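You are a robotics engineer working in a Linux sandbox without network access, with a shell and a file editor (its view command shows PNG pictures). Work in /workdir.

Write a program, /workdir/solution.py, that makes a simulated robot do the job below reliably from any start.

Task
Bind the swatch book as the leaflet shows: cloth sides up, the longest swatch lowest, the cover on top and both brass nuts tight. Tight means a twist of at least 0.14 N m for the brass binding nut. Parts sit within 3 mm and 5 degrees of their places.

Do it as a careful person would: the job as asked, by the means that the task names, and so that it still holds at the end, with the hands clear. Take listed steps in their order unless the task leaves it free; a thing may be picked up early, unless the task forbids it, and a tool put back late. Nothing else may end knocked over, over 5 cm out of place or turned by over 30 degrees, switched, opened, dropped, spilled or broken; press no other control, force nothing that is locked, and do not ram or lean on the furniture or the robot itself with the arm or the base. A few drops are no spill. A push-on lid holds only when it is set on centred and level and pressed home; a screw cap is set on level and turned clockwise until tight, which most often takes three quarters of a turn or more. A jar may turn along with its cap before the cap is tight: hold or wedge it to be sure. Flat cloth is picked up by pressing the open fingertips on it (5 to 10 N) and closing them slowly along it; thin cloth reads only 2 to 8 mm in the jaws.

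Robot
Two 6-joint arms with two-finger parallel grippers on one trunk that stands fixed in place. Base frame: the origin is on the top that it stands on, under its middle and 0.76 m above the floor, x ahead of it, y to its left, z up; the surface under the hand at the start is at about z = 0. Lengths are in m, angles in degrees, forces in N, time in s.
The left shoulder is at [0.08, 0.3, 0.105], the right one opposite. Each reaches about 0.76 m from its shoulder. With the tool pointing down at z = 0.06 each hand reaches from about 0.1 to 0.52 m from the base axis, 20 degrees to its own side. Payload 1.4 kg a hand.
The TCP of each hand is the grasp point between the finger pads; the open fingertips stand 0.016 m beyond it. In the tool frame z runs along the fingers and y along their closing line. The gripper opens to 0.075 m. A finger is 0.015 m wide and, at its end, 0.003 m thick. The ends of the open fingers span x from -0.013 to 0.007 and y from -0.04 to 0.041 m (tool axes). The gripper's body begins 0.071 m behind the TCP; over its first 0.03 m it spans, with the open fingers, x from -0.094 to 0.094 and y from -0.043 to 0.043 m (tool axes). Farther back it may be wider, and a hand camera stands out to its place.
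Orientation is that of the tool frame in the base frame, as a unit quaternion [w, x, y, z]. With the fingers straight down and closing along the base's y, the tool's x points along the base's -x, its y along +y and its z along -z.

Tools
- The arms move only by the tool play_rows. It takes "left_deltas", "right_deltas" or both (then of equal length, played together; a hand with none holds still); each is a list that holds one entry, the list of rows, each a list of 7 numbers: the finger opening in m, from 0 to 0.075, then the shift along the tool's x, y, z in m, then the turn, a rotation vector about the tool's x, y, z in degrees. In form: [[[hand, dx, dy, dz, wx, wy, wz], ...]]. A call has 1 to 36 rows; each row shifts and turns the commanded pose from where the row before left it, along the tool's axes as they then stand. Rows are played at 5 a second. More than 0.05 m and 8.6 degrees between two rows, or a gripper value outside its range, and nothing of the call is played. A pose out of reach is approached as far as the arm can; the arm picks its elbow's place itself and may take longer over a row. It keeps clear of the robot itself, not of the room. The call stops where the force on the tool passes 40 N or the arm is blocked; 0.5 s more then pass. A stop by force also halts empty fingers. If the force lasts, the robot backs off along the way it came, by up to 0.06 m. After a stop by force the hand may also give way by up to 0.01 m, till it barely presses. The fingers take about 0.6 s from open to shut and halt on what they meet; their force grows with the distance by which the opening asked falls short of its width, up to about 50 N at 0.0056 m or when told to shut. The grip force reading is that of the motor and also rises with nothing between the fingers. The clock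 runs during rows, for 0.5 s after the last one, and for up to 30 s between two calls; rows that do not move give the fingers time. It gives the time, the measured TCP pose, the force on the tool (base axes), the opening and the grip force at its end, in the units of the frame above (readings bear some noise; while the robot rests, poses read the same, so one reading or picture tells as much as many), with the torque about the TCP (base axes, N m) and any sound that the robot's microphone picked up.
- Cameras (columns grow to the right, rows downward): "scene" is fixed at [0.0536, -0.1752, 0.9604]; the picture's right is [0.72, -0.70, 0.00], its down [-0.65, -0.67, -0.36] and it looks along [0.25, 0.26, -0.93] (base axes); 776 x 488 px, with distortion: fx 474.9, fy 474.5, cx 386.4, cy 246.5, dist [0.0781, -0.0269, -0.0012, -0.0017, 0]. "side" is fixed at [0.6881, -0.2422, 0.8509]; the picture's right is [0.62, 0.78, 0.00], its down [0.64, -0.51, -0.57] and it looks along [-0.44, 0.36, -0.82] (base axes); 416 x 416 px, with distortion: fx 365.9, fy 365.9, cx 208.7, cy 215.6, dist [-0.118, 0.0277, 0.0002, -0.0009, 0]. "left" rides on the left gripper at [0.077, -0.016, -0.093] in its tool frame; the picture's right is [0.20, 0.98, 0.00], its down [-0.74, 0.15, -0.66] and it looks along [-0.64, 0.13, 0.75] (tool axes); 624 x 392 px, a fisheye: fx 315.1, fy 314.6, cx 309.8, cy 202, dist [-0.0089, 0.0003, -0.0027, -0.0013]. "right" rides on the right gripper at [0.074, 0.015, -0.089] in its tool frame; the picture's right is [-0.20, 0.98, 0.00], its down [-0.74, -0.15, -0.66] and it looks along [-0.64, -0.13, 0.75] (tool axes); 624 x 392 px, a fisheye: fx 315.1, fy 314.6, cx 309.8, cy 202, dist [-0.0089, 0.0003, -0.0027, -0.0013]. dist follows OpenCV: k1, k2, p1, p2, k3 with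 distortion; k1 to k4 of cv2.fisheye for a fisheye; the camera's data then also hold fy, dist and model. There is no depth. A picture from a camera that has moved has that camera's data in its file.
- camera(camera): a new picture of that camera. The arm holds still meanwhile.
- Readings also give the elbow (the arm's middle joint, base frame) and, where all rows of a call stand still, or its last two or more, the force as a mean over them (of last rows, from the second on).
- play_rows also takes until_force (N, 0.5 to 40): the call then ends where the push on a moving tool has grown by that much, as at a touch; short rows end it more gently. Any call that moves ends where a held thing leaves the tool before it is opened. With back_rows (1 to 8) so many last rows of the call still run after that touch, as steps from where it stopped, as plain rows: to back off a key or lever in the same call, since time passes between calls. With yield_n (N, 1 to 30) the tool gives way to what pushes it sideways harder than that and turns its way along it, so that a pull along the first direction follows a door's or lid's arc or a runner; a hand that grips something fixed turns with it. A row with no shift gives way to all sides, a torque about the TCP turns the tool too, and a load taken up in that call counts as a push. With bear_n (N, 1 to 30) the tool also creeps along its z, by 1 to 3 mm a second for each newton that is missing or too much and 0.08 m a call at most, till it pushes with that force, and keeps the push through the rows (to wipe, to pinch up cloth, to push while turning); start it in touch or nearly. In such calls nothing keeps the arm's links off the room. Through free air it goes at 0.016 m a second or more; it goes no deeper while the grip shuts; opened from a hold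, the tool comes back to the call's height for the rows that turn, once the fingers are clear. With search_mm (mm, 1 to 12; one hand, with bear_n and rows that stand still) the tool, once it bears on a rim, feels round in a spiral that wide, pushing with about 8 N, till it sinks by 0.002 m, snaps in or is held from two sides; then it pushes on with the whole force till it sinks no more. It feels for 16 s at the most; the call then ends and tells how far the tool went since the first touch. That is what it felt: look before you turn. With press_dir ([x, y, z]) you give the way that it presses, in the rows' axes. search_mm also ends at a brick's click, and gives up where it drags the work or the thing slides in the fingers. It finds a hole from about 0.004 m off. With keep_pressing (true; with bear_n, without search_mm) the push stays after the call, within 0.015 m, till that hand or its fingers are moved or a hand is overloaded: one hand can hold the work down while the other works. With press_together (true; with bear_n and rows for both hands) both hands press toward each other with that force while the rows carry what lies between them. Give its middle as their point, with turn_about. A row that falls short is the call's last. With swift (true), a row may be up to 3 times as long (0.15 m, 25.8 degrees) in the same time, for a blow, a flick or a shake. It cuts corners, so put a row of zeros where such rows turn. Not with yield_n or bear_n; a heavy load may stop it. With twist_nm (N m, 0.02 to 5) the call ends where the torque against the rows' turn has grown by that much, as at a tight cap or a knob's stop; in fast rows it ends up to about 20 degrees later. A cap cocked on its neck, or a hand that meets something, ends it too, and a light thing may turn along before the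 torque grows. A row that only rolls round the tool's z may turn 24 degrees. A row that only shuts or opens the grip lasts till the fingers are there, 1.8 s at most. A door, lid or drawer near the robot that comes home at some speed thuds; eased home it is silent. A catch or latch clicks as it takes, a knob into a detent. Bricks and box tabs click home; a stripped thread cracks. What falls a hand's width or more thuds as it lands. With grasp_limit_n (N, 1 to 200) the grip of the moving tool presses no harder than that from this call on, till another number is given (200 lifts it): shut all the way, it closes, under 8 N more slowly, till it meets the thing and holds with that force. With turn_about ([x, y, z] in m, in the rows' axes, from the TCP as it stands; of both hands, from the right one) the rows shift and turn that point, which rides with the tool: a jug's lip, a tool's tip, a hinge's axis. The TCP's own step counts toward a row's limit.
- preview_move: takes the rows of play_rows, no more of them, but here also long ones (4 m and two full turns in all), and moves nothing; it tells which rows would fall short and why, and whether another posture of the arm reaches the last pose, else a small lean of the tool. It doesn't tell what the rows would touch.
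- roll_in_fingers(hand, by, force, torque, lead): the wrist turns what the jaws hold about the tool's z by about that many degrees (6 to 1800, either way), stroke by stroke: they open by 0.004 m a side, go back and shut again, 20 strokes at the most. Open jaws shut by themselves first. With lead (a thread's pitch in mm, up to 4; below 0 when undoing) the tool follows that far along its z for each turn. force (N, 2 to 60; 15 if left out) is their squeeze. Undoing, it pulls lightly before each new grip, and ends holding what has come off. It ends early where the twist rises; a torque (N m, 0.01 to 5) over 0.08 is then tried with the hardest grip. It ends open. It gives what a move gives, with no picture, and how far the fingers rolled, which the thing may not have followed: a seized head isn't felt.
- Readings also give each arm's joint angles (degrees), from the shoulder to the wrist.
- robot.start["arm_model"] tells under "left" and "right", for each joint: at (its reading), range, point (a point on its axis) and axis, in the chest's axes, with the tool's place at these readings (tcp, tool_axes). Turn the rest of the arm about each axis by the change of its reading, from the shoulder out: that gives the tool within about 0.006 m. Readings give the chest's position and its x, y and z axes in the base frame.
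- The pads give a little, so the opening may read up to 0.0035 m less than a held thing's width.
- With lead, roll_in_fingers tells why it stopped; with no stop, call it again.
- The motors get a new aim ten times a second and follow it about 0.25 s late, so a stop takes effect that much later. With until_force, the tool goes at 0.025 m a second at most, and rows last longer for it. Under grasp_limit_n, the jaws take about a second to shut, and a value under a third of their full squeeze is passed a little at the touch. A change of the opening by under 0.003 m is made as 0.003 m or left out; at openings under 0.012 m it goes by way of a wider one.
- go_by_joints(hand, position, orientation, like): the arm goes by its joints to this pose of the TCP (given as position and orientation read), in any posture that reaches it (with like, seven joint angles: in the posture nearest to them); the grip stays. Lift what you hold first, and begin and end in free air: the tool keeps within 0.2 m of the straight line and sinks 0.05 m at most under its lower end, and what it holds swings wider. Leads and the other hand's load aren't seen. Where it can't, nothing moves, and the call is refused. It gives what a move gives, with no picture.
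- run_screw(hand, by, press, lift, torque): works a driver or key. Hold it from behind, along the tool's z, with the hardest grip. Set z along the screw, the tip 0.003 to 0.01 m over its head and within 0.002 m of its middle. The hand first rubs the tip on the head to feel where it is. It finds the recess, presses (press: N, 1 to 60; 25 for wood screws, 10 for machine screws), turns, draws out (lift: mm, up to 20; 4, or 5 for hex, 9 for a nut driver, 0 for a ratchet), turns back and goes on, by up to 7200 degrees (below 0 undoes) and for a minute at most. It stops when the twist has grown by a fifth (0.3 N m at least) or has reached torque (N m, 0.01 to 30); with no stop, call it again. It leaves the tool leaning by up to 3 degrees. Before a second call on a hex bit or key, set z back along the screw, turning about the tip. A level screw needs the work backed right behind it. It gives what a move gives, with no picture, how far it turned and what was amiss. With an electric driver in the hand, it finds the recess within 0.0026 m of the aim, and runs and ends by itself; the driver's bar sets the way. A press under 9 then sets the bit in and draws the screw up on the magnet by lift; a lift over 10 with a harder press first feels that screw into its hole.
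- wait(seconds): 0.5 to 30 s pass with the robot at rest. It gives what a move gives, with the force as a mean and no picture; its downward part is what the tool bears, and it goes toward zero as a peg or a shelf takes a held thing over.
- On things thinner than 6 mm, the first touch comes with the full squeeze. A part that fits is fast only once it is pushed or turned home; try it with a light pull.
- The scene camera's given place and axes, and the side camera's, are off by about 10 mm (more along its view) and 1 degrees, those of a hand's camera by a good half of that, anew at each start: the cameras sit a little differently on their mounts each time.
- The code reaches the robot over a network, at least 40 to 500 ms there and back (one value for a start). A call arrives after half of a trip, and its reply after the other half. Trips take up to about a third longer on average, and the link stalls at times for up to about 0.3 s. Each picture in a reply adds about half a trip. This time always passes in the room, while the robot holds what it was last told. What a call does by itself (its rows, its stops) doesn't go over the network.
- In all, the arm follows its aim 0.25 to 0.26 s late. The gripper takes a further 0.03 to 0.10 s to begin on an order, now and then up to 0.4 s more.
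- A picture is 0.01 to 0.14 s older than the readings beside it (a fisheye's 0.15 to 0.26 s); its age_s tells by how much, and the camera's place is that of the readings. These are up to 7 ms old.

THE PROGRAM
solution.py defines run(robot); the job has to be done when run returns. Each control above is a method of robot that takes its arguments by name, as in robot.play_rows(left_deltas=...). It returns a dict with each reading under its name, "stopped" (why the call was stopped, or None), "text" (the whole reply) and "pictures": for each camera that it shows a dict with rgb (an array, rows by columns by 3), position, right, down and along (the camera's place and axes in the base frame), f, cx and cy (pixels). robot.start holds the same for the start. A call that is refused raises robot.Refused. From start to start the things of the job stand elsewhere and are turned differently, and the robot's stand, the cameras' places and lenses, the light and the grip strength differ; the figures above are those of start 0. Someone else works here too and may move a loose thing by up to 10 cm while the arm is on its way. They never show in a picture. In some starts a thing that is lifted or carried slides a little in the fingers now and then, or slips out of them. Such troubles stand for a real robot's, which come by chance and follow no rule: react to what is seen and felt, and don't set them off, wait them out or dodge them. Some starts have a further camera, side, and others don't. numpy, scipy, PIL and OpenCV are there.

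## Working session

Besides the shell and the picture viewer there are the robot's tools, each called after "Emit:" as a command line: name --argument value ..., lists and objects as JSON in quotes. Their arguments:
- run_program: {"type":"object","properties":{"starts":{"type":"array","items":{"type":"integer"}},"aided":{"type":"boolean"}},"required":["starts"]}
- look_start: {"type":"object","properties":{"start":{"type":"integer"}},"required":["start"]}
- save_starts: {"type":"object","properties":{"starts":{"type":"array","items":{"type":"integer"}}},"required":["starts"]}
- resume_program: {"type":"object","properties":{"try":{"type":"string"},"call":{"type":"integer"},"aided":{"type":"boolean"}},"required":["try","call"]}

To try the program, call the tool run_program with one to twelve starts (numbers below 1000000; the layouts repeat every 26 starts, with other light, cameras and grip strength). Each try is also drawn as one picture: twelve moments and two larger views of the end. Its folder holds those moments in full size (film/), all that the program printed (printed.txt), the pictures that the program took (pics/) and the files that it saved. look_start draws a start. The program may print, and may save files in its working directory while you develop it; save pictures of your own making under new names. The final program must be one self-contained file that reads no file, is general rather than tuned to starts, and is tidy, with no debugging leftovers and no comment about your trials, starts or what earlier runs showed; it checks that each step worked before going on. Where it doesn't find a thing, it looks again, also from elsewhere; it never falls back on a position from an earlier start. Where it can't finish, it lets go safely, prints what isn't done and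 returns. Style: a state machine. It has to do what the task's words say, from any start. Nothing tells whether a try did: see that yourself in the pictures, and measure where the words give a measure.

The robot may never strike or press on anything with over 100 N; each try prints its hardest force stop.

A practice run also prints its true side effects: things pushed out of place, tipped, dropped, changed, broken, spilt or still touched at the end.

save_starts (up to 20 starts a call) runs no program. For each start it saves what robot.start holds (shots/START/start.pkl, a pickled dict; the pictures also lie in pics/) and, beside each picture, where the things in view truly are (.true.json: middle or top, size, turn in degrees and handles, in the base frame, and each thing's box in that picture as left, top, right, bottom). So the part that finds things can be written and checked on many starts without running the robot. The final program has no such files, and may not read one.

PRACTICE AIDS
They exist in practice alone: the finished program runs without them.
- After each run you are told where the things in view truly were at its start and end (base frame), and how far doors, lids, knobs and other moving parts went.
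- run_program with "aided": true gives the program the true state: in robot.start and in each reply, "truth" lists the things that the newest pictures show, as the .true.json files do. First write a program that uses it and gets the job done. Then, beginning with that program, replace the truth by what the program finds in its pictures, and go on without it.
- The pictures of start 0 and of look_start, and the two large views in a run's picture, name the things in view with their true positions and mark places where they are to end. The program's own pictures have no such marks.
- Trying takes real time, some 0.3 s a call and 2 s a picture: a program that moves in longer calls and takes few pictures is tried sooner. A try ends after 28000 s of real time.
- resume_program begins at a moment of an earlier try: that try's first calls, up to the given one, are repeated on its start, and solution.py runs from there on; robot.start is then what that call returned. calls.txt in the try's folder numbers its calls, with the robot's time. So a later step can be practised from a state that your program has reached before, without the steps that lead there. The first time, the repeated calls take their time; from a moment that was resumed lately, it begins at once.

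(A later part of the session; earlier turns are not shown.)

```bash
cd /workdir && cat src/f_binder.py
```

```text
# --------------------------------------------------------------------------------------------
# The job, as a state machine: each state does one step, checks it and returns the next state
# --------------------------------------------------------------------------------------------

VIEWPOINTS = {"left": np.radians([(68, 8, 67, 85, 90, -25), (55, -10, 85, 85, 90, -40), (20, -20, 95, 85, 90, -70),
                                  (-12, -20, 95, 85, 90, -100), (-40, -15, 90, 85, 90, -110),
                                  (-5, -20, 95, 85, 90, -10), (15, -20, 95, 85, 90, 90)]),
              "right": np.radians([(-55, -10, 85, 85, 90, 40), (-25, -20, 95, 85, 90, -90),
                                   (-10, -20, 95, 85, 90, 80)])}
VIEWPOINT_CHANGE = np.radians((-8, 5, -5, 0, 0, 7))
NUDGES = np.array([(0, 0), (0, 0), (-2.5, 0), (2.5, 0), (0, -2.5), (0, 2.5), (0, -5), (0, 5)]) * MM
WIGGLE = np.vstack([arc((0, 0, -5.5 * MM), 2.5 * MM, 10)[:, :3], (0, 0, -6.5 * MM)])
MOST_SETBACKS, MOST_STEPS = 8, 150


class Binder:
    def __init__(self, robot):
        self.robot = robot
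        self.troubles = Setback, robot.Refused, np.linalg.LinAlgError
        self.arms = {side: Arm(robot, side) for side in ("left", "right")}
        self.arm = self.arms["left"]
        self.todo = [Plate(layer) for layer in range(len(LENGTHS))] + [Nut(post) for post in (0, 1)]
        self.done = []
        self.spots, self.rests, self.failed = [], [], []
        self.posts_sight = self.plan = self.held = self.first_held = self.nut = None
        self.surveys = self.steps = self.setbacks = self.slides = self.presses = self.turns = self.twists = 0
        self.at_book = False

    def run(self):
        state = self.prepare
        while self.todo and self.setbacks <= MOST_SETBACKS and self.steps <= MOST_STEPS:
            self.steps += 1
            try:
                state = state()
            except self.troubles as trouble:
                print(f"Setback with {self.part.name}: {trouble}")
                self.setbacks += 1
                self.failed += [self.plan] if self.plan else []
                state = self.recover
        self.finish()

    @property
    def part(self):
        return self.todo[0]

    @property
    def layers(self):
        return min(len(self.done), len(LENGTHS))

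    def book(self, arm=None):
        """Where the book is, as this arm knows it: it has some play in the jig, so its posts tell best."""
        jig = (arm or self.arm).jig
        if self.posts_sight is None:
            return jig
        seer, joints, tips = self.posts_sight
        return jig @ levelled(inverse(seer.jig) @ seer.eye_at(joints) @ tips, 0)

    # Looking

    def other(self, arm):
        return next(other for other in self.arms.values() if other is not arm)

    def use(self, arm):
        """Make this the working arm, with the other one out of the way."""
        self.other(arm).park()
        self.arm = arm

    def pictures_all_round(self):
        change = VIEWPOINT_CHANGE * (0, 1, -1)[self.surveys % 3]
        self.surveys += 1
        for side, postures in VIEWPOINTS.items():
            self.use(self.arms[side])
            yield from map(self.arm.look_from, postures + change)
        self.arm.park()
        for camera in {"scene", "side"} & set(self.robot.start["pictures"]):
            yield Picture(self.robot.camera(camera=camera)["pictures"][camera])

    def is_bound(self, spot, eye):
        """Whether a sight is that of the book itself: if so, the line of sight passes close by its place there."""
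        yaw, margin = yaw_of(spot.frame) - yaw_of(self.book()), 8 * MM + 0.025 * spot.distance
        if spot.length == 0:
            places = [self.book() @ part.seat for part in self.done[len(LENGTHS):]]
        elif spot.distance < NEAR and spot.mismatch(self.part) < 6 * MM and np.cos(yaw) > -0.98:
            places, margin = [self.book() @ shift(z=stack_top(self.layers + 0.5))], 6 * MM
        elif abs(np.sin(yaw)) < 0.2:
            places = [self.book() @ shift(x, 0, stack_top(self.layers)) for x in np.arange(-0.03, 0.13, 0.01)]
        else:
            places = []
        ray = unit((spot.frame - eye)[:3, 3])
        return any(np.linalg.norm(np.cross(ray, (place - eye)[:3, 3])) < margin
                   and (spot.distance > NEAR or spot.frame[2, 3] < place[2, 3] + 25 * MM) for place in places)

    def planes(self, eye, height):
        """Where to search: at this height, and after a setback also on the book and, from near by, leaning on it."""
        top = stack_top(self.layers) + self.part.height
        yield shift(z=height)
        if self.setbacks:
            yield shift(z=top)
        if self.setbacks and np.linalg.norm((self.book() - eye)[:3, 3]) < NEAR:
            for side, slope in product((-1, 1), self.part.slopes):
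                edge = self.book() @ shift(0, side * WIDTH / 2, top)
                yield edge @ turn(x=-side * slope * DEG) @ inverse(levelled(edge, 0))

    def notice(self, picture, finders, height=0.012):
        """Note the loose parts in a picture; nearer sights overrule farther ones."""
        seen, planes = [], self.planes(picture.eye, height)
        for spot in chain(*(find(picture, plane) for find, plane in product(finders, planes))):
            if spot.frame[0, 3] > LEAFLET_FOOT + 0.035 or self.is_bound(spot, picture.eye):
                continue
            same = [old for old in self.spots if (old.length == 0) == (spot.length == 0)
                    and apart(old.frame, spot.frame) < 0.015 + 0.04 * max(old.distance, spot.distance)]
            if not any(old in seen or (np.isnan(old.length), old.distance) < (np.isnan(spot.length), spot.distance)
                       for old in same):
                self.spots = [old for old in self.spots if old not in same] + [spot]
                seen.append(spot)
        return seen

    def forget(self, frame):
        self.spots = [spot for spot in self.spots
                      if apart(spot.frame, frame) > 0.03 or (spot.length == 0) != (self.part.length == 0)]

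    def see_book(self, picture, parts, lenient=False):
        """Calibrate on the jig, then measure the posts of the book that bears these parts; tell whether they show."""
        arm, camera, layers = self.arm, inverse(picture.eye), min(len(parts), len(LENGTHS))
        hiding = [] if self.held is None else [carry(inverse(arm.mount) @ self.held, self.part.body)]
        bound = [carry(camera @ self.book() @ part.seat, part.body) for part in parts]
        doubt = spread(DEG, DEG, 4 * MM, 3 * MM)
        fit = picture.fit(jig_outline, camera @ arm.jig, doubt, 6, picture.without(*hiding, *bound))
        if fit.share() > 0.65 and fit.count() > 30:
            arm.learn(picture, fit)
        outline = partial(posts_outline, layers, range(len(parts) - layers, len(HOLES)))
        guess, mask = inverse(picture.eye) @ self.book(), picture.without(*hiding, *bound[layers:])
        starts = guess, picture.best_shift(outline, guess, LEVEL, 4 * MM, 0.5 * MM, mask)
        fit = picture.best_fit(outline, guess, spread(0.1 * DEG, DEG, 2 * MM, 0.2 * MM), 3, starts, mask)
        posts = [f"post {post}" for post in self.part.posts]
        least_share, counted = (0.5, max) if lenient else (0.65, min)
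        shows = fit.share(*posts) > least_share and counted(map(fit.count, posts)) > 14
        if shows:
            self.posts_sight = arm, picture.joints, fit.in_camera @ shift(z=POST_TOP)
        return shows

    def measure_held(self, picture):
        """Measure how the part lies in the fingers, for it may have slid or swung; tell whether it shows."""
        arm, part = self.arm, self.part
        mask = picture.clear if isinstance(part, Plate) else picture.lens
        guess, pads = inverse(arm.mount) @ self.held, inverse(self.held) @ PADS
        lever = adjoint(pads)
        doubt = lever @ np.diag(np.square([1.5 * DEG, 20 * DEG, 1.5 * DEG, 15 * MM, 1.5 * MM, 15 * MM])) @ lever.T
        swung = [guess @ pads @ turn(y=swing * DEG) @ inverse(pads) for swing in (0, -7, 7, -15, 15, -25, 25)]
        starts = [picture.best_shift(part.outline, start, pads[:3, [0, 2]].T, 12 * MM, MM, mask) for start in swung]
        fit = max((picture.fit(part.outline, guess, doubt, 4, mask, start) for start in [guess] + starts),
                  key=lambda fit: fit.score * (1 - 0.45 * angle_between(fit.in_camera, guess)))
        if part.shows(fit):
            expected = inverse(arm.mount) @ self.first_held
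            slide = np.linalg.norm((fit.in_camera - expected)[:3, 3])
            mostly_down = spread(1, 1, 0.5 * MM + 0.1 * slide, 0.5 * MM + slide)
            self.held = arm.mount @ fit.drawn_to(expected, mostly_down, part.size_doubt)
        return part.shows(fit)

    def see_held(self):
        picture = self.arm.look()
        if not (self.is_holding() and self.measure_held(picture)):
            raise Setback("it is not in the fingers as it should be")
        return picture

    def see_nut(self, height_doubt):
        """Measure the nut on its post; tell whether it is there."""
        picture, part = self.arm.look(), self.part
        to_go = max(0.0, THREAD_TURNS - self.turns) * THREAD_PITCH
        expected = inverse(picture.eye) @ self.book() @ part.seat @ shift(z=to_go)
        starts = [expected @ shift(z=height) for height in np.arange(-4, 9, 2) * MM]
        starts += [picture.best_shift(part.outline, start, LEVEL, 6 * MM, MM, picture.lens) for start in starts[::2]]
        doubt = spread(DEG, 0.1 * DEG, 2 * MM, 2 * MM)
        fits = [picture.fit(part.outline, start, doubt, 5, picture.lens) for start in starts]
        fit = max(fits, key=attrgetter("score"))
        nut = picture.eye @ fit.drawn_to(expected, spread(1, 1, 1.2 * MM, height_doubt), part.size_doubt)
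        self.nut = levelled(nut, nut[2, 3])
        return part.shows(fit) and apart(nut, self.book() @ part.seat) < 8 * MM

    def is_holding(self):
        return self.arm.jaws == 0 and abs(self.arm.opening - self.part.width) < 5 * MM

    # Planning

    def room(self, apart_from=None):
        """The room between what is known to stand on the bench, save the part at this frame."""
        points = [carry(self.arm.jig @ shift(JIG_MIDDLE), patch((-0.125, 0.125), 0.043)), *self.rests,
                  patch((-0.06, 0.06), 0.06), patch((LEAFLET_FOOT + 0.01, LEAFLET_FOOT + 0.02), 0.6)]
        points += [arm.points[0] + patch((-0.06, 0.04), 0.1) for arm in self.arms.values()]
        points += [spot.footprint() for spot in self.spots
                   if apart_from is None or apart(spot.frame, apart_from) > 10 * MM]
        return Room(np.vstack(points))

    def is_clear(self, arm, *goals):
        """Whether the robot itself, with the other arm parked, lets the hand go to these poses and a little beyond."""
        other, outward = self.other(arm), arm.outward(goals[-1])
        beyond = shift(*4 * MM * unit(outward) * np.sign(np.linalg.norm(outward) - 0.25))
        away = [] if other.is_parked else other.sketch(other.FOLDED, other.parked)
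        there = arm.sketch(*(arm.posture(beyond @ goal)[0] for goal in goals), short_rows=18)
        rows = {f"{other.side}_deltas": [away + [[other.jaws] + [0] * 6] * len(there)],
                f"{arm.side}_deltas": [[[arm.jaws] + [0] * 6] * len(away) + there]}
        return "would meet" not in self.robot.preview_move(**rows)["text"]

    def entry(self, arm, held, margin):
        """Where the part is when it just touches the tips of its posts; None if the arm cannot work there."""
        part = self.part
        seat = self.book(arm) @ part.seat
        off_middle = abs(inverse(held)[0, 3] - part.middle)
        if not arm.jig_sights or tilt_of(held @ DOWNWARD) > 26 * DEG or off_middle > 22 * MM:
            return None
        if isinstance(part, Nut) and len(sweep(arm, seat, inverse(part.turning_grip))) < 20:
            return None
        for yaw in sweep(arm, seat, held)[:-8] if isinstance(part, Nut) else [yaw_of(seat)]:
            entry = flat(*seat[:2, 3], POST_TOP + part.height, yaw)
            stations = levelled(entry, seat[2, 3]), shift(z=0.03) @ entry
            if arm.reaches(*(station @ inverse(held) for station in stations), margin=margin):
                return entry
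        return None

    def plans(self, frame, room, kept=None):
        """All ways to take the part from this place, the best first. A cost of 1 is a degree of lean."""
        plans = []
        for (turned, grip, cost), arm in product(self.part.grips(frame, room), self.arms.values()):
            plan = Plan(arm, turned, grip)
            cost += 2.5 * arm.overreach(plan.tool) / MM + 0.25 * stretch(arm, plan.tool) / MM
            cost += 3 * (arm is not self.arm) + 30 * (kept is not None and not plan.is_like(kept))
            cost += 55 * max(0, sum(map(plan.is_like, self.failed)) - 1)
            plans += [(cost + 0.25 * stretch(arm, arm.jig @ self.part.seat @ grip) / MM, plan),
                      (cost + 50, replace(plan, direct=False))]
        return [plan for _, plan in sorted(plans, key=itemgetter(0))]

    def works(self, plan):
        arm, tool = plan.arm, plan.tool
        stations = view_of(arm, self.part, plan.frame, plan.grip), shift(z=0.035) @ tool, tool, shift(z=0.045) @ tool
        return (arm.reaches(*stations) and not (plan.direct and self.entry(arm, inverse(plan.grip), 4 * DEG) is None)
                and self.is_clear(arm, *stations))

    def free_places(self, room):
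        """Where the part could lie on the bench, first with much room, near the jig and in line with it."""
        part, jig, places = self.part, self.arm.jig, []
        middles = np.array(list(product(np.arange(0.12, 0.47, 0.015), np.arange(-0.1, 0.4, 0.02), [0])))
        for yaw in np.arange(-165, 181, 15) * DEG:
            turned = flat(0, 0, part.height, yaw_of(jig) + yaw) @ shift(-part.middle)
            rooms = np.minimum(room.around(middles[:, None] + carry(turned, part.footprint)), 35 * MM)
            costs = 0.05 * np.linalg.norm(middles - jig[:3, 3], axis=1) + 0.005 * abs(yaw) - rooms
            places += [(costs[index], shift(*middles[index]) @ turned) for index in np.flatnonzero(rooms > 10 * MM)]
        return [place for _, place in sorted(places, key=itemgetter(0))]

    def stopovers(self, arm, held, handy):
        """The free places where this arm can set the part down; from handy ones the next grip can bind it."""
        room = self.room()
        for place in self.free_places(room):
            stations = shift(z=0.08) @ place @ inverse(held), place @ inverse(held)
            if not arm.overreach(stations[1]) and arm.reaches(*stations):
                onward = [plan for plan in self.plans(place, room) if plan.direct][:20]
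                if (not handy or any(map(self.works, onward))) and self.is_clear(arm, *stations):
                    yield place

    def laid_level(self, frame):
        middle = frame @ shift(self.part.middle)
        return levelled(middle, middle[2, 3]) @ shift(-self.part.middle)
< truncated lines 262-416 >
...ve @ tool) and self.is_clear(arm, move @ tool))
        if (move := next(moves, None)) is None:
            return self.grasp
        arm.jaws = 12 * MM
        arm.travel(arm.curve(arm.joints, arm.posture(shift(z=0.045) @ tool)[0]), 2)
        arm.glide(tool, move @ tool, step=4 * MM)
        arm.rise()
        self.forget(frame)
        self.spots.append(Spot(part.length, move @ frame, 0.2))
        return self.choose

    def grasp(self):
        arm, part, plan = self.arm, self.part, self.plan
        above, close = (arm.posture(shift(z=height) @ plan.tool)[0] for height in (0.035, 0.018))
        arm.travel(arm.curve(arm.joints, above) + [close], 2)
        frame = self.measure(arm.look(), plan.frame, spread(DEG, DEG, 4 * MM, 2 * MM))
        if self.setbacks and isinstance(part, Plate):
            arm.jaws = part.width + 9 * MM
        arm.glide(frame @ shift(z=0.012) @ plan.grip, frame @ plan.grip, step=4 * MM)
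        arm.settle(frame @ plan.grip, 1.2 * MM, 2)
        self.forget(frame)
        arm.set_jaws(0.0, grasp_limit_n=part.squeeze)
        if not self.is_holding():
            raise Setback("the fingers did not close on it")
        self.held = self.first_held = centred(inverse(arm.tool) @ frame)
        arm.load = carry(self.held, part.body)
        if isinstance(part, Plate) and frame[2, 3] > REST_TOP:
            self.rests.append(carry(frame @ shift(part.middle), patch((-0.04, 0.04), 0.042)))
        arm.glide(shift(z=0.01) @ arm.tool, lifted(arm.tool), step=0.015)
        return self.line_up if plan.direct else self.set_down

    def set_down(self):
        """Put the part on a free place of the bench, or else back where it lay, to be taken anew."""
        arm, part = self.arm, self.part
        self.at_book = False
        self.measure_held(arm.look())
        held = upright(self.held, 22 * DEG)
        place = next(chain(self.stopovers(arm, held, True), self.stopovers(arm, held, False), [self.plan.frame]))
        arm.swing_to(shift(z=0.075) @ place @ inverse(held))
        self.measure_held(arm.look())
        self.lower_and_let_go(place, place[2, 3] - part.height)
        arm.rise(0.02)
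        self.notice(arm.look(), [part.find])
        if all(spot.mismatch(part) > 6 * MM or apart(spot.frame, place) > 0.03 for spot in self.spots):
            self.spots.append(Spot(part.length, place, 0.2))
        return self.choose

    def lower_and_let_go(self, place, floor):
        """Lower the part onto its place, or as near as the fingertips allow above this height."""
        arm = self.arm
        tool = place @ inverse(upright(self.held, 26 * DEG))
        tool = shift(z=max(0.0, floor - fingertip_height(tool))) @ tool
        arm.glide(blend(tool, arm.tool, 0.25), step=6 * MM, hold=0)
        arm.glide(tool, step=3 * MM)
        arm.set_jaws(self.part.width + 12 * MM)
        self.held = None

    # States: binding it

    def line_up(self):
        """Carry the part to beside its posts, where the camera sees past it, and measure both."""
        arm, part = self.arm, self.part
        picture = self.see_held()
        entry = self.over_posts((0, 0)) @ self.held
        mask = picture.without(carry(inverse(arm.mount) @ self.held, part.body))
        around = np.array([(-5, 0), (5, 0), (0, -5), (0, 5)]) * MM
        posts = np.array([(HOLES[post] + x, y, POST_TOP - depth)
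                          for post, (x, y), depth in product(part.posts, around, (10 * MM, 0))])

        def worth(offset):
            eye = beside(offset) @ arm.mount
            in_view = picture.sample(mask, picture.project(carry(inverse(eye) @ self.book(), posts)), cv2.INTER_NEAREST)
            slant = apart(eye, entry) / (eye[2, 3] - POST_TOP)
            return in_view.mean() - 3 * np.hypot(*offset) - 0.2 * slant

        def beside(offset, height=22 * MM):
            return entry @ shift(*offset, height) @ inverse(self.held)

        def way_in(offset):
            """In line with the way on to the posts, so that the joints' play is the same in both places."""
            return beside(1.3 * offset, 36 * MM), beside(offset, 29 * MM), beside(offset)

        offsets = map(np.array, product(np.arange(-0.075, 0.031, 0.015), np.arange(-0.08, 0.081, 0.01)))
        ways = (way for way in map(way_in, sorted(offsets, key=worth, reverse=True)) if arm.reaches(*way))
        for looks, (first, *rest) in enumerate(islice(ways, 0, 9, 4)):
            arm.swing_to(first)
            self.at_book = True
            arm.glide(*rest, step=8 * MM, hold=2)
            if self.see_book(self.see_held(), self.done, lenient=looks > 0):
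                return self.thread
        raise Setback("its posts are not to be seen")

    def over_posts(self, nudge):
        """The tool's pose at which the part, nudged sideways, just touches the tips of its posts."""
        entry = self.entry(self.arm, self.held, 1.5 * DEG)
        if entry is None:
            raise Setback("it has slid too far in the fingers")
        return entry @ shift(*nudge) @ inverse(self.held)

    def is_threaded(self):
        self.see_held()
        part, frame = self.part, self.arm.tool @ self.held
        bores = carry(frame, [(x, 0, -part.height) for x in part.bores])
        return bores[:, 2].max() < POST_TOP - part.sink and apart(frame, self.book() @ part.seat) < 5 * MM

    def thread(self):
        """Lower the part over the tips of its posts, wiggling it if need be, until they have entered it."""
        arm = self.arm
        for nudge in NUDGES:
            tool = self.over_posts(nudge)
            arm.glide(shift(z=20 * MM) @ tool, shift(z=10 * MM) @ tool, shift(z=4 * MM) @ tool, step=8 * MM)
            self.see_book(self.see_held(), self.done)
            tool = self.over_posts(nudge)
            arm.settle(shift(z=3 * MM) @ tool)
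            for points in ([WIGGLE[-1]], WIGGLE):
                arm.glide(*(shift(*point) @ tool for point in points), step=1.7 * MM, hold=2)
                if self.is_threaded():
                    return self.lay_down if isinstance(self.part, Plate) else self.start_nut
            arm.glide(shift(z=12 * MM) @ arm.tool, step=4 * MM)
        raise Setback("it does not go onto the posts")

    def lay_down(self):
        self.lower_and_let_go(self.book() @ self.part.seat, stack_top(self.layers) + 0.5 * MM)
        return self.inspect

    def pictures_of_book(self):
        """Draw the open hand back, and take pictures of the plate's place: along the book, then across it."""
        arm, part = self.arm, self.part
        crosswise = [pinch(part.middle, 0, *np.radians(angles)) for angles in product((-90, 90), (0, -15, 15))]
        along, *across = (view_of(arm, part, self.book() @ part.seat, grip) for grip in [self.plan.grip] + crosswise)
        arm.jaws = part.gap
        for view in chain([along], islice(filter(arm.reaches, across), 1)):
            arm.glide(shift(z=max(0.0, view[2, 3] - arm.tool[2, 3])) @ arm.tool, view, hold=2)
            yield arm.look()

    def lies_flat(self, picture):
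        """Whether the plate shows at its place, with its cloth ending where it should; a press adds to the proof."""
        part, guess = self.part, inverse(picture.eye) @ self.book() @ self.part.seat
        starts = [guess] + [picture.best_shift(part.outline, guess @ turn(z=yaw * DEG), LEVEL, 1.5 * MM, 0.5 * MM)
                            for yaw in (0, -1.5, 1.5)]
        fit = picture.best_fit(part.outline, guess, spread(0.3 * DEG, 1.2 * DEG, 0.8 * MM, 0.4 * MM), 3, starts)
        error = inverse(guess) @ fit.in_camera
        rise = np.abs(carry(error, part.body) - part.body)[:, 2].max()
        face = Face(picture, fit.in_camera)
        return (np.hypot(*error[:2, 3]) < 3 * MM and rise < 2.5 * MM and fit.share("near", "far") > 0.4
                and abs(face.cloth_end(19, 24) - SPINE - part.length) < (2.6 + 0.7 * self.presses) * MM
                and fit.share("hole 0", "hole 1") > 0.35 - 0.1 * self.presses and face.sides_agree())

    def inspect(self):
        part, pictures = self.part, []
        for picture in self.pictures_of_book():
            self.see_book(picture, self.done + [part])
            if self.lies_flat(picture):
                return self.tick_off()
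            pictures.append(picture)
        loose = chain(*(self.notice(picture, [find_plates], stack_top(self.layers) + 5 * MM) for picture in pictures))
        if self.presses >= 2 or any(spot.mismatch(part) < 6 * MM for spot in loose):
            self.at_book = False
            raise Setback("it is not in its place")
        return self.press

    def press(self):
        """Push a plate that hangs on the posts down, with a fingertip on either side of them."""
        arm = self.arm
        self.presses += 1
        tool = self.book() @ self.part.seat @ shift(-self.part.middle, 0, 0) @ self.plan.grip
        tool = shift(z=self.part.seat[2, 3] + MM - fingertip_height(tool)) @ tool
        arm.jaws = 32 * MM
        arm.glide(shift(z=POST_TOP - self.part.seat[2, 3] + 15 * MM) @ tool)
        arm.follow(arm.straight(tool, step=4 * MM), until_force=12)
        arm.glide(shift(z=POST_TOP - self.part.seat[2, 3] + 15 * MM) @ tool)
        return self.inspect

    def tick_off(self):
        self.done.append(self.todo.pop(0))
        self.steps = self.setbacks = self.slides = self.presses = self.turns = self.twists = 0
        self.at_book, self.plan, self.failed = False, None, []
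        return self.choose

    # States: screwing a nut on

    def turn_nut(self, step, **options):
        """Shut the fingers on the nut and turn it clockwise as far as the wrist goes."""
        arm, held = self.arm, inverse(self.arm.tool) @ self.nut
        held[1, 3] = 0
        yaws = sweep(arm, self.nut, held)
        room = wrapped(yaw_of(self.nut) - yaws.mean()) + np.ptp(yaws) / 2 if len(yaws) else 0
        if room < 20 * DEG:
            raise Setback("the arm cannot turn it")
        angles = np.linspace(0, room, int(np.ceil(room / step)) + 1)[1:]
        tools = [self.nut @ flat(0, 0, -0.5 * MM - THREAD_PITCH * angle / (2 * np.pi), -angle) @ inverse(held)
                 for angle in angles]
        arm.jaws, roll = 0.0, arm.joints[-1]
        arm.follow(arm.straight(*tools, angle=step + DEG), 1, **options)
        self.turns += abs(arm.joints[-1] - roll) / (2 * np.pi)
        self.nut = arm.tool @ held
        if not self.is_holding():
            raise Setback("the fingers did not close on it")

    def start_nut(self):
        nut, self.held, self.turns = self.arm.tool @ self.held, None, 0
        self.nut = levelled(nut, nut[2, 3])
        self.turn_nut(8 * DEG, grasp_limit_n=30)
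        return self.wind_back

    def wind_back(self):
        """Let go of the nut and turn the wrist back round it."""
        arm, part = self.arm, self.part
        if arm.stopped:
            arm.let_go(part.turning_gap)
        nut = levelled(self.nut, max(self.nut[2, 3], part.seat[2, 3]))
        grip, yaws = part.turning_grip, part.stroke(arm, nut)
        first = yaws.mean() + wrapped(yaw_of(arm.tool @ inverse(grip)) - yaws.mean())
        steps = np.linspace(first, yaws[0], int(abs(yaws[0] - first) / (18 * DEG)) + 2)
        path = arm.straight(*(flat(*nut[:3, 3], yaw) @ grip for yaw in steps), angle=19 * DEG)
        arm.jaws = part.turning_gap
        if not arm.follow(path, 2, swift=True):
            raise Setback("the open fingers were stopped beside it")
        arm.retrim(path[-1])
        if not self.see_nut(1.2 * MM):
            raise Setback("it is not on its post")
        self.nut = flat(*self.nut[:3, 3], yaw_of(arm.tool @ inverse(grip)))
        return self.run_down if self.turns < THREAD_TURNS - 1 else self.tighten

    def run_down(self):
        """A quick stroke, with a grip so light that it slips rather than forces the thread."""
        self.turn_nut(16 * DEG, grasp_limit_n=self.part.light_squeeze, swift=True)
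        return self.wind_back

    def tighten(self):
        """Slow strokes with a firm grip, until two in a row have ended because the twist rose enough."""
        arm, part = self.arm, self.part
        if self.turns > 2.5 * THREAD_TURNS:
            self.turns = THREAD_TURNS - 2
            raise Setback("it does not get tight")
        twist_nm = part.ample_twist if self.turns < 1.6 * THREAD_TURNS else part.least_twist
        self.turn_nut(6 * DEG, grasp_limit_n=part.squeeze, twist_nm=twist_nm)
        self.twists = self.twists + 1 if "torque" in (arm.reply["stopped"] or "") else 0
        return self.check_nut if self.twists >= 2 else self.wind_back

    def check_nut(self):
        """A tight nut must also be down on the cover."""
        arm, part = self.arm, self.part
        arm.let_go(part.turning_gap)
        if not self.see_nut(10 * MM) or self.nut[2, 3] > part.seat[2, 3] + 3.5 * MM:
            raise Setback("it is stiff, but not down on the cover")
        arm.rise()
        return self.tick_off()

    def revisit_nut(self):
        """Look whether the nut has stayed on its post, and if so bring the fingers round it again."""
        arm, part = self.arm, self.part
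        grip, yaws = part.turning_grip, part.stroke(arm, self.book() @ part.seat)
        arm.jaws = part.turning_gap
        for yaw in yaws[0], yaws[len(yaws) // 2]:
            arm.swing_to(shift(z=0.04) @ flat(*(self.book() @ part.seat)[:3, 3], yaw) @ grip)
            if self.see_nut(10 * MM):
                tool = flat(*self.nut[:3, 3], yaw) @ grip
                arm.glide(shift(z=0.015) @ tool, tool, step=5 * MM)
                return self.wind_back
        self.at_book = False
        return self.recover

    # States: ending

    def recover(self):
        """Get the hand free, and find out where the part is now."""
        arm = self.arm
        if self.held is not None and self.is_holding():
            arm.rise()
            return self.set_down
        self.held = None
        arm.let_go(self.part.gap)
        arm.rise()
        if self.arms["right"].first_jig is None:
            return self.locate_jig
        if self.at_book:
            return self.inspect if isinstance(self.part, Plate) else self.revisit_nut
        self.notice(arm.look(), [self.part.find])
        return self.choose

    def finish(self):
        """Put down what the hand still holds, get both hands clear, and tell how far the job is."""
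        arm, steps = self.arm, []
        if self.todo:
            steps += [arm.rise, self.set_down] if self.held is not None and self.is_holding() else []
            steps += [partial(arm.let_go, self.part.gap), arm.rise]
        for step in steps + [arm.park, self.other(arm).park]:
            try:
                step()
            except self.troubles as trouble:
                print(f"While clearing the hands: {trouble}")
        print("Not done: " + ", ".join(part.name for part in self.todo) if self.todo else "The book is bound.")


def run(robot):
    Binder(robot).run()
```

```bash
cd /workdir && sed -n 259,420p src/f_binder.py; cat src/e_parts.py
```

```text
    def laid_level(self, frame):
        middle = frame @ shift(self.part.middle)
        return levelled(middle, middle[2, 3]) @ shift(-self.part.middle)

    def plan_for(self, frame, kept=None):
        """The best plan that works; at a pinch, one that only gets the part to another place, or that ignores its lean."""
        detours = []
        for plan in self.plans(frame, self.room(frame), kept):
            if (plan.direct or not any(map(plan.is_like, detours))) and self.works(plan):
                if plan.direct or next(self.stopovers(plan.arm, inverse(plan.grip), True), None) is not None:
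                    return plan
                detours.append(plan)
        if not detours and tilt_of(frame) > 5 * DEG:
            return replace(self.plan_for(self.laid_level(frame), kept), leans=True)
        if not detours:
            self.forget(frame)
            raise Setback("no arm can take it from where it lies")
        return detours[0]

    # States: getting ready

    def prepare(self):
        for arm in self.arms.values():
            if not arm.learn_mount(arm.picture_from(self.robot.start["pictures"][arm.side])):
                arm.swing(arm.FOLDED)
                arm.learn_mount(arm.look())
        return self.locate_jig

    def locate_jig(self):
        left, right = self.arms.values()
        for picture in chain([Picture(self.robot.start["pictures"]["scene"])], self.pictures_all_round()):
            if fit := find_jig(picture):
                self.calibrate_on_jig(left, levelled(picture.eye @ fit.in_camera, 0))
                if left.jig_sights:
                    self.calibrate_on_jig(right, left.jig)
                    return self.survey
        raise Setback("the jig is not to be seen")

    def calibrate_on_jig(self, arm, guess):
        """Look at the jig from three sides."""
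        self.use(arm)
        if not arm.jig_sights:
            arm.first_jig = guess
        for yaw in (0, 35, -35, 180, 145, 215):
            middle = arm.jig @ flat(JIG_MIDDLE, 0, 0, yaw * DEG) @ DOWNWARD
            views = [lifted(middle @ turn(y=pitch * DEG) @ shift(0.08, 0, -0.11)) for pitch in (0, -12, -24, 12)]
            postures = [arm.posture(view) for view in views if arm.jig_sights < 3 and arm.reaches(view)]
            if postures:
                picture = arm.look_from(max(postures, key=lambda posture: min(posture[1], 8 * DEG))[0])
                if fit := find_jig(picture):
                    arm.learn(picture, fit)

    def survey(self):
        """Look all round: at first for the whole kit, later only for the part that is missing."""
        self.spots = [replace(spot, distance=FAR) for spot in self.spots if self.setbacks <= MOST_SETBACKS / 2]
        from_scratch = not self.spots
        for picture in self.pictures_all_round():
            self.notice(picture, (find_plates, find_nuts))
            found = any(spot.mismatch(self.part) < 6 * MM for spot in self.spots)
            if found and (not from_scratch or sum(np.isfinite(spot.length) for spot in self.spots) >= len(self.todo)):
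                break
        if all(spot.mismatch(self.part) == np.inf for spot in self.spots):
            raise Setback("it is not to be seen")
        return self.choose

    # States: fetching a part

    def over_jig(self, *points):
        """Whether any of these points lies over the jig."""
        return (np.abs(carry(inverse(self.arm.jig @ shift(JIG_MIDDLE)), points)[:, :2]) < JIG_HALF).all(1).any()

    def doubt(self, spot):
        """How little a sight looks like the part; from afar, the jig's corners can pass for a plate."""
        may_be_jig = spot.distance > NEAR and self.over_jig(spot.frame[:3, 3])
        return spot.mismatch(self.part) + 0.01 * spot.distance + 8 * MM * may_be_jig

    def choose(self):
        spot = min(self.spots, key=self.doubt, default=None)
        if spot is None or spot.mismatch(self.part) == np.inf:
            return self.survey
        height_tells = spot.distance < NEAR or spot.frame[2, 3] > 0.045
        self.plan = self.plan_for(spot.frame if height_tells else levelled(spot.frame, self.part.levels[-1]))
        return self.approach

    def recognise(self, plan):
        """A near picture and a sight of the part in it, from the usual place or else from higher up and aside."""
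        part, arm = self.part, plan.arm
        usual = view_of(arm, part, plan.frame, plan.grip)
        others = [usual @ shift(x, y, -0.03) for x, y in product((0.015, -0.015), (0.025, -0.025))]
        for view in [usual] + sorted(filter(arm.reaches, others), key=arm.overreach)[:1]:
            arm.swing_to(view)
            picture = arm.look()
            self.forget(plan.frame)
            seen = self.notice(picture, [part.find], max(0.012, plan.frame[2, 3] - 0.004))
            if alike := [spot for spot in seen if spot.mismatch(part) < 6 * MM]:
                return picture, min(alike, key=lambda spot: apart(spot.frame, plan.frame))
        raise Setback("it is not where it was seen")

    def approach(self):
        """Look at the part from close by: it may be another one, or have been moved."""
        part, plan = self.part, self.plan
        self.use(plan.arm)
        plan.arm.jaws = part.gap
        picture, spot = self.recognise(plan)
        if apart(spot.frame, plan.frame) > 0.04:
            return self.choose
        spot.frame = self.measure(picture, spot.frame, ROUGHLY)
        if isinstance(part, Nut) and apart(spot.frame, self.book() @ part.seat) < NUT_RADIUS:
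            self.forget(spot.frame)
            self.at_book = True
            raise Setback("it is on its post already")
        self.plan = self.plan_for(spot.frame, plan)
        if not self.plan.is_like(plan):
            return self.approach
        return self.slide_clear if self.is_hemmed_in() and self.slides <= self.setbacks else self.grasp

    def measure(self, picture, frame, doubt):
        """The part's pose from a near picture; one that lies level also calibrates the arm."""
        part, guess = self.part, inverse(picture.eye) @ frame
        starts = guess, picture.best_shift(part.outline, guess, LEVEL, 8 * MM, MM)
        fit = picture.best_fit(part.outline, guess, doubt, 5, starts)
        if not part.shows(fit):
            raise Setback("it is no longer under the hand")
        frame = picture.eye @ fit.in_camera
        level = min(part.levels, key=lambda level: abs(level - frame[2, 3]))
        may_lean = tilt_of(frame) > 7 * DEG or isinstance(part, Plate) and self.over_jig(*carry(frame, part.body))
        if self.arm.jig_sights and abs(level - frame[2, 3]) < part.level_doubt and not may_lean:
            if isinstance(part, Plate):
                self.arm.learn(picture, fit, level)
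            expected = inverse(picture.eye) @ levelled(frame, level)
            frame = picture.eye @ fit.drawn_to(expected, spread(1, 1, 1, MM), part.size_doubt)
            if abs(level - frame[2, 3]) < 3 * MM and (isinstance(part, Nut) or tilt_of(frame) < 3 * DEG):
                frame = levelled(frame, (level + frame[2, 3]) / 2)
        return frame

    def is_hemmed_in(self):
        """Whether the part is a plate that leans too far, or lies low with too little room for a finger beside it."""
        part, plan = self.part, self.plan
        fingers = carry(plan.tool, list(product((-8 * MM, 6 * MM), (-35 * MM, 35 * MM), [FINGERTIP])))
        failures = sum(apart(old.frame, plan.frame) < 0.02 for old in self.failed)
        is_low = (plan.frame @ shift(part.middle))[2, 3] < REST_TOP + MM
        is_cramped = self.room(plan.frame).around(fingers) < 5 * MM * (1 + failures)
        return isinstance(part, Plate) and (plan.leans or is_low and is_cramped)

    def slide_clear(self):
        """Set the fingertips on a hemmed-in plate and draw it to where it has more room."""
        arm, part, frame = self.arm, self.part, self.laid_level(self.plan.frame)
        self.slides += 1
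        room, tool = self.room(frame), frame @ self.plan.grip
        tool = shift(z=frame[2, 3] - 6 * MM - fingertip_height(tool)) @ tool

        def roominess(move):
            halfway, there = (carry(blend(np.eye(4), move, share) @ frame, part.footprint) for share in (0.5, 1))
            return np.minimum(room.around(np.vstack([halfway, there])[:, None]), 25 * MM).mean()

        ways = np.vstack([arc((0, 0, THICKNESS - frame[2, 3]), way, 16) for way in (0.02, 0.035, 0.05)])
        moves = (move for move in sorted((shift(*way[:3]) for way in ways), key=roominess, reverse=True)
                 if arm.reaches(move @ tool) and self.is_clear(arm, move @ tool))
        if (move := next(moves, None)) is None:
            return self.grasp
        arm.jaws = 12 * MM
        arm.travel(arm.curve(arm.joints, arm.posture(shift(z=0.045) @ tool)[0]), 2)
# --------------------------------------------------------------------------------------------
# The parts, and how the hand takes them. A grip is the tool's pose in the part's frame.
# --------------------------------------------------------------------------------------------

def pinch(x, depth, yaw, pitch):
    """The grip that has the fingertips this deep below the part's top face."""
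    return flat(x, 0, -depth, yaw) @ DOWNWARD @ turn(y=pitch) @ shift(z=-FINGERTIP)


def fingertip_height(tool):
    return carry(tool, FINGER_EDGES[:2])[:, 2].min()


class Room:
    """A map of how far each place on the bench is from the nearest of some points."""
    CELL = 3 * MM

    def __init__(self, points):
        self.map = np.ones([int((high - low) / self.CELL) for low, high in BENCH], np.uint8)
        self.map[self.cells(points)] = 0
        self.map = cv2.distanceTransform(self.map, cv2.DIST_L2, 5) * self.CELL

    def cells(self, points):
        return tuple(np.clip((points[..., axis] - low) / self.CELL, 0, self.map.shape[axis] - 1).astype(int)
                     for axis, (low, _) in enumerate(BENCH))

    def around(self, points):
        return self.map[self.cells(points)].min(-1)


class Plate:
    """A swatch or the cover; `layer` counts up from the book's back."""
    width, height, gap, squeeze, size_doubt = WIDTH, THICKNESS, WIDE_OPEN, 25, 0.002
    levels, level_doubt, slopes = (THICKNESS, REST_TOP + THICKNESS), 4.5 * MM, (15, 30, 45)
    posts, bores, sink = (0, 1), HOLES, 3.2 * MM
    find = staticmethod(find_plates)

    def __init__(self, layer):
        self.length, is_cover = LENGTHS[layer], layer == len(LENGTHS) - 1
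        self.name = "the cover" if is_cover else f"the swatch of {self.length / MM:.0f} mm"
        self.middle = SPINE + self.length / 2
        self.seat = shift(z=stack_top(layer + 1))
        self.outline = cover_outline if is_cover else partial(plate_outline, self.length)
        self.body = box_edges((SPINE, SPINE + self.length), (-WIDTH / 2, WIDTH / 2), (-THICKNESS, 0))
        self.footprint = patch((SPINE, SPINE + self.length), WIDTH / 2 + 12 * MM)

    def grips(self, frame, room):
        """Across the plate, from either end, with their costs: the best reach between the rest's rails."""
        lower_side = carry(frame, [(self.middle, side * WIDTH / 2, 0) for side in (-1, 1)])[:, 2].min()
        deep = np.clip(lower_side + 0.5 * MM, THICKNESS, THICKNESS + 3 * MM)
        for offset, pitch, yaw in product((0, -0.03, 0.03, -0.05, 0.05), (0, -8, 8, -15, 15, -21, 21), (0, np.pi)):
            if abs(offset) < self.length / 2 - 0.012:
                depth = THICKNESS if abs(offset) == 0.03 else deep
                for roll in (0, -6, 6) if depth > THICKNESS + 2 * MM else (0,):
                    grip = turn(x=roll * DEG) @ pinch(self.middle + offset, depth, yaw, pitch * DEG)
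                    yield frame, grip, abs(pitch) + 18 * bool(offset) - 20 * abs(offset) + 100 * bool(roll)

    def shows(self, fit):
        is_distinct = max(fit.share("near", "far"), fit.share("hole 0", "hole 1")) > 0.7
        return fit.count(*EDGES) > 35 and max(fit.share(*EDGES), fit.share()) > (0.7 if is_distinct else 0.77)


class Nut:
    """A binding nut, for the post with this index."""
    length, width, height, gap, squeeze, size_doubt = 0.0, 2 * NUT_RADIUS, NUT_HEIGHT, 40 * MM, 200, 0.025
    turning_gap, light_squeeze, ample_twist, least_twist = 35 * MM, 15, 0.22, 0.16
    levels, level_doubt, slopes = (stack_top(len(LENGTHS)) + NUT_HEIGHT, NUT_HEIGHT), 9 * MM, ()
    middle, depth, bores, sink = 0.0, 10.5 * MM, (0.0,), 2.4 * MM
    find, outline = staticmethod(find_nuts), staticmethod(nut_outline)
    body = np.vstack([arc((0, 0, z), NUT_RADIUS, 16)[:, :3] for z in (-NUT_HEIGHT, 0)])
    footprint, turning_grip = patch((-NUT_RADIUS, NUT_RADIUS), NUT_RADIUS), pinch(0, depth, 0, 0)

    def __init__(self, post):
        self.name = ("the first nut", "the second nut")[post]
        self.posts = (post,)
        self.seat = shift(HOLES[post], 0, stack_top(len(LENGTHS)) + NUT_HEIGHT)

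    def grips(self, frame, room):
        """From all sides, with their costs: the best keep the fingers off other things."""
        fingers = np.array(list(product((-8 * MM, 4 * MM, 16 * MM), (-25 * MM, 25 * MM), [0])))
        for yaw in np.arange(0, 360, 15) * DEG:
            turned = flat(*frame[:3, 3], yaw)
            cramped = max(0.0, 15 * MM - room.around(carry(turned, fingers)))
            for pitch in (0, -10, 10, -20, 20, -30, 30):
                yield turned, pinch(0, self.depth, 0, pitch * DEG), abs(pitch) + 4 * cramped / MM + 3 * abs(np.cos(yaw))

    def stroke(self, arm, frame):
        """The yaws through which this arm can turn the nut with upright fingers."""
        yaws = sweep(arm, frame, inverse(self.turning_grip))
        if len(yaws) < 4:
            raise Setback("the arm cannot turn it")
        return yaws

    def shows(self, fit):
        return fit.share("rim") > 0.5 and fit.share("rim", "bore") > 0.55 and fit.count() > 35


def view_of(arm, part, frame, grip):
    """The tool's pose, drawn back from a grip and kept off the arm's base, at which its camera sees the whole part."""
    back = round(grip[0, 0]) * max(0.0, part.length / 2 - 0.04)
    off_middle = (grip @ shift(z=FINGERTIP))[0, 3] - part.middle
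    view = frame @ shift(back - off_middle) @ grip @ shift(z=-0.07)
    outward = arm.outward(view)
    return shift(*outward * max(0.0, 0.14 / np.linalg.norm(outward) - 1)) @ view


def stretch(arm, tool):
    """How far a pose lies beyond the arm's easy reach."""
    return max(0.0, np.linalg.norm(arm.outward(tool)) - 0.45)


def centred(held):
    """The hold as it is once the fingers have squared the part up and pushed it to their middle."""
    across = held[:3, 1] * np.sign(held[1, 1])
    squared = PADS @ turn(*np.cross(across, (0, 1, 0))) @ inverse(PADS) @ held
    return shift(y=-squared[1, 3]) @ squared


def upright(held, most):
    """The hold as it would be if the part had swung no farther than this between the pads."""
    swing = np.arctan2(-held[0, 2], -held[2, 2])
    return PADS @ turn(y=np.clip(swing, -most, most) - swing) @ inverse(PADS) @ held


def sweep(arm, axis, held):
    """The yaws, clockwise, through which this arm can turn a nut on an axis without letting go."""
    middle = np.arctan2(*arm.outward(axis)[1::-1])
    yaws = middle + np.arange(104, -105, -8) * DEG
    good = np.r_[0, [arm.reaches(flat(*axis[:3, 3], yaw) @ inverse(held)) for yaw in yaws], 0]
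    first, last = max(np.flatnonzero(np.diff(good)).reshape(-1, 2), key=np.ptp, default=(0, 0))
    return yaws[first:last]


@dataclass
class Plan:
    """How to take a part: directly to its posts, or else to a stopover on the bench, for another grip."""
    arm: Arm
    frame: np.ndarray
    grip: np.ndarray
    direct: bool = True
    leans: bool = False

    @property
    def tool(self):
        return self.frame @ self.grip

    def is_like(self, other):
        return (self.arm is other.arm and apart(self.frame, other.frame) < 0.045
                and angle_between(self.tool, other.tool) < 35 * DEG)
```

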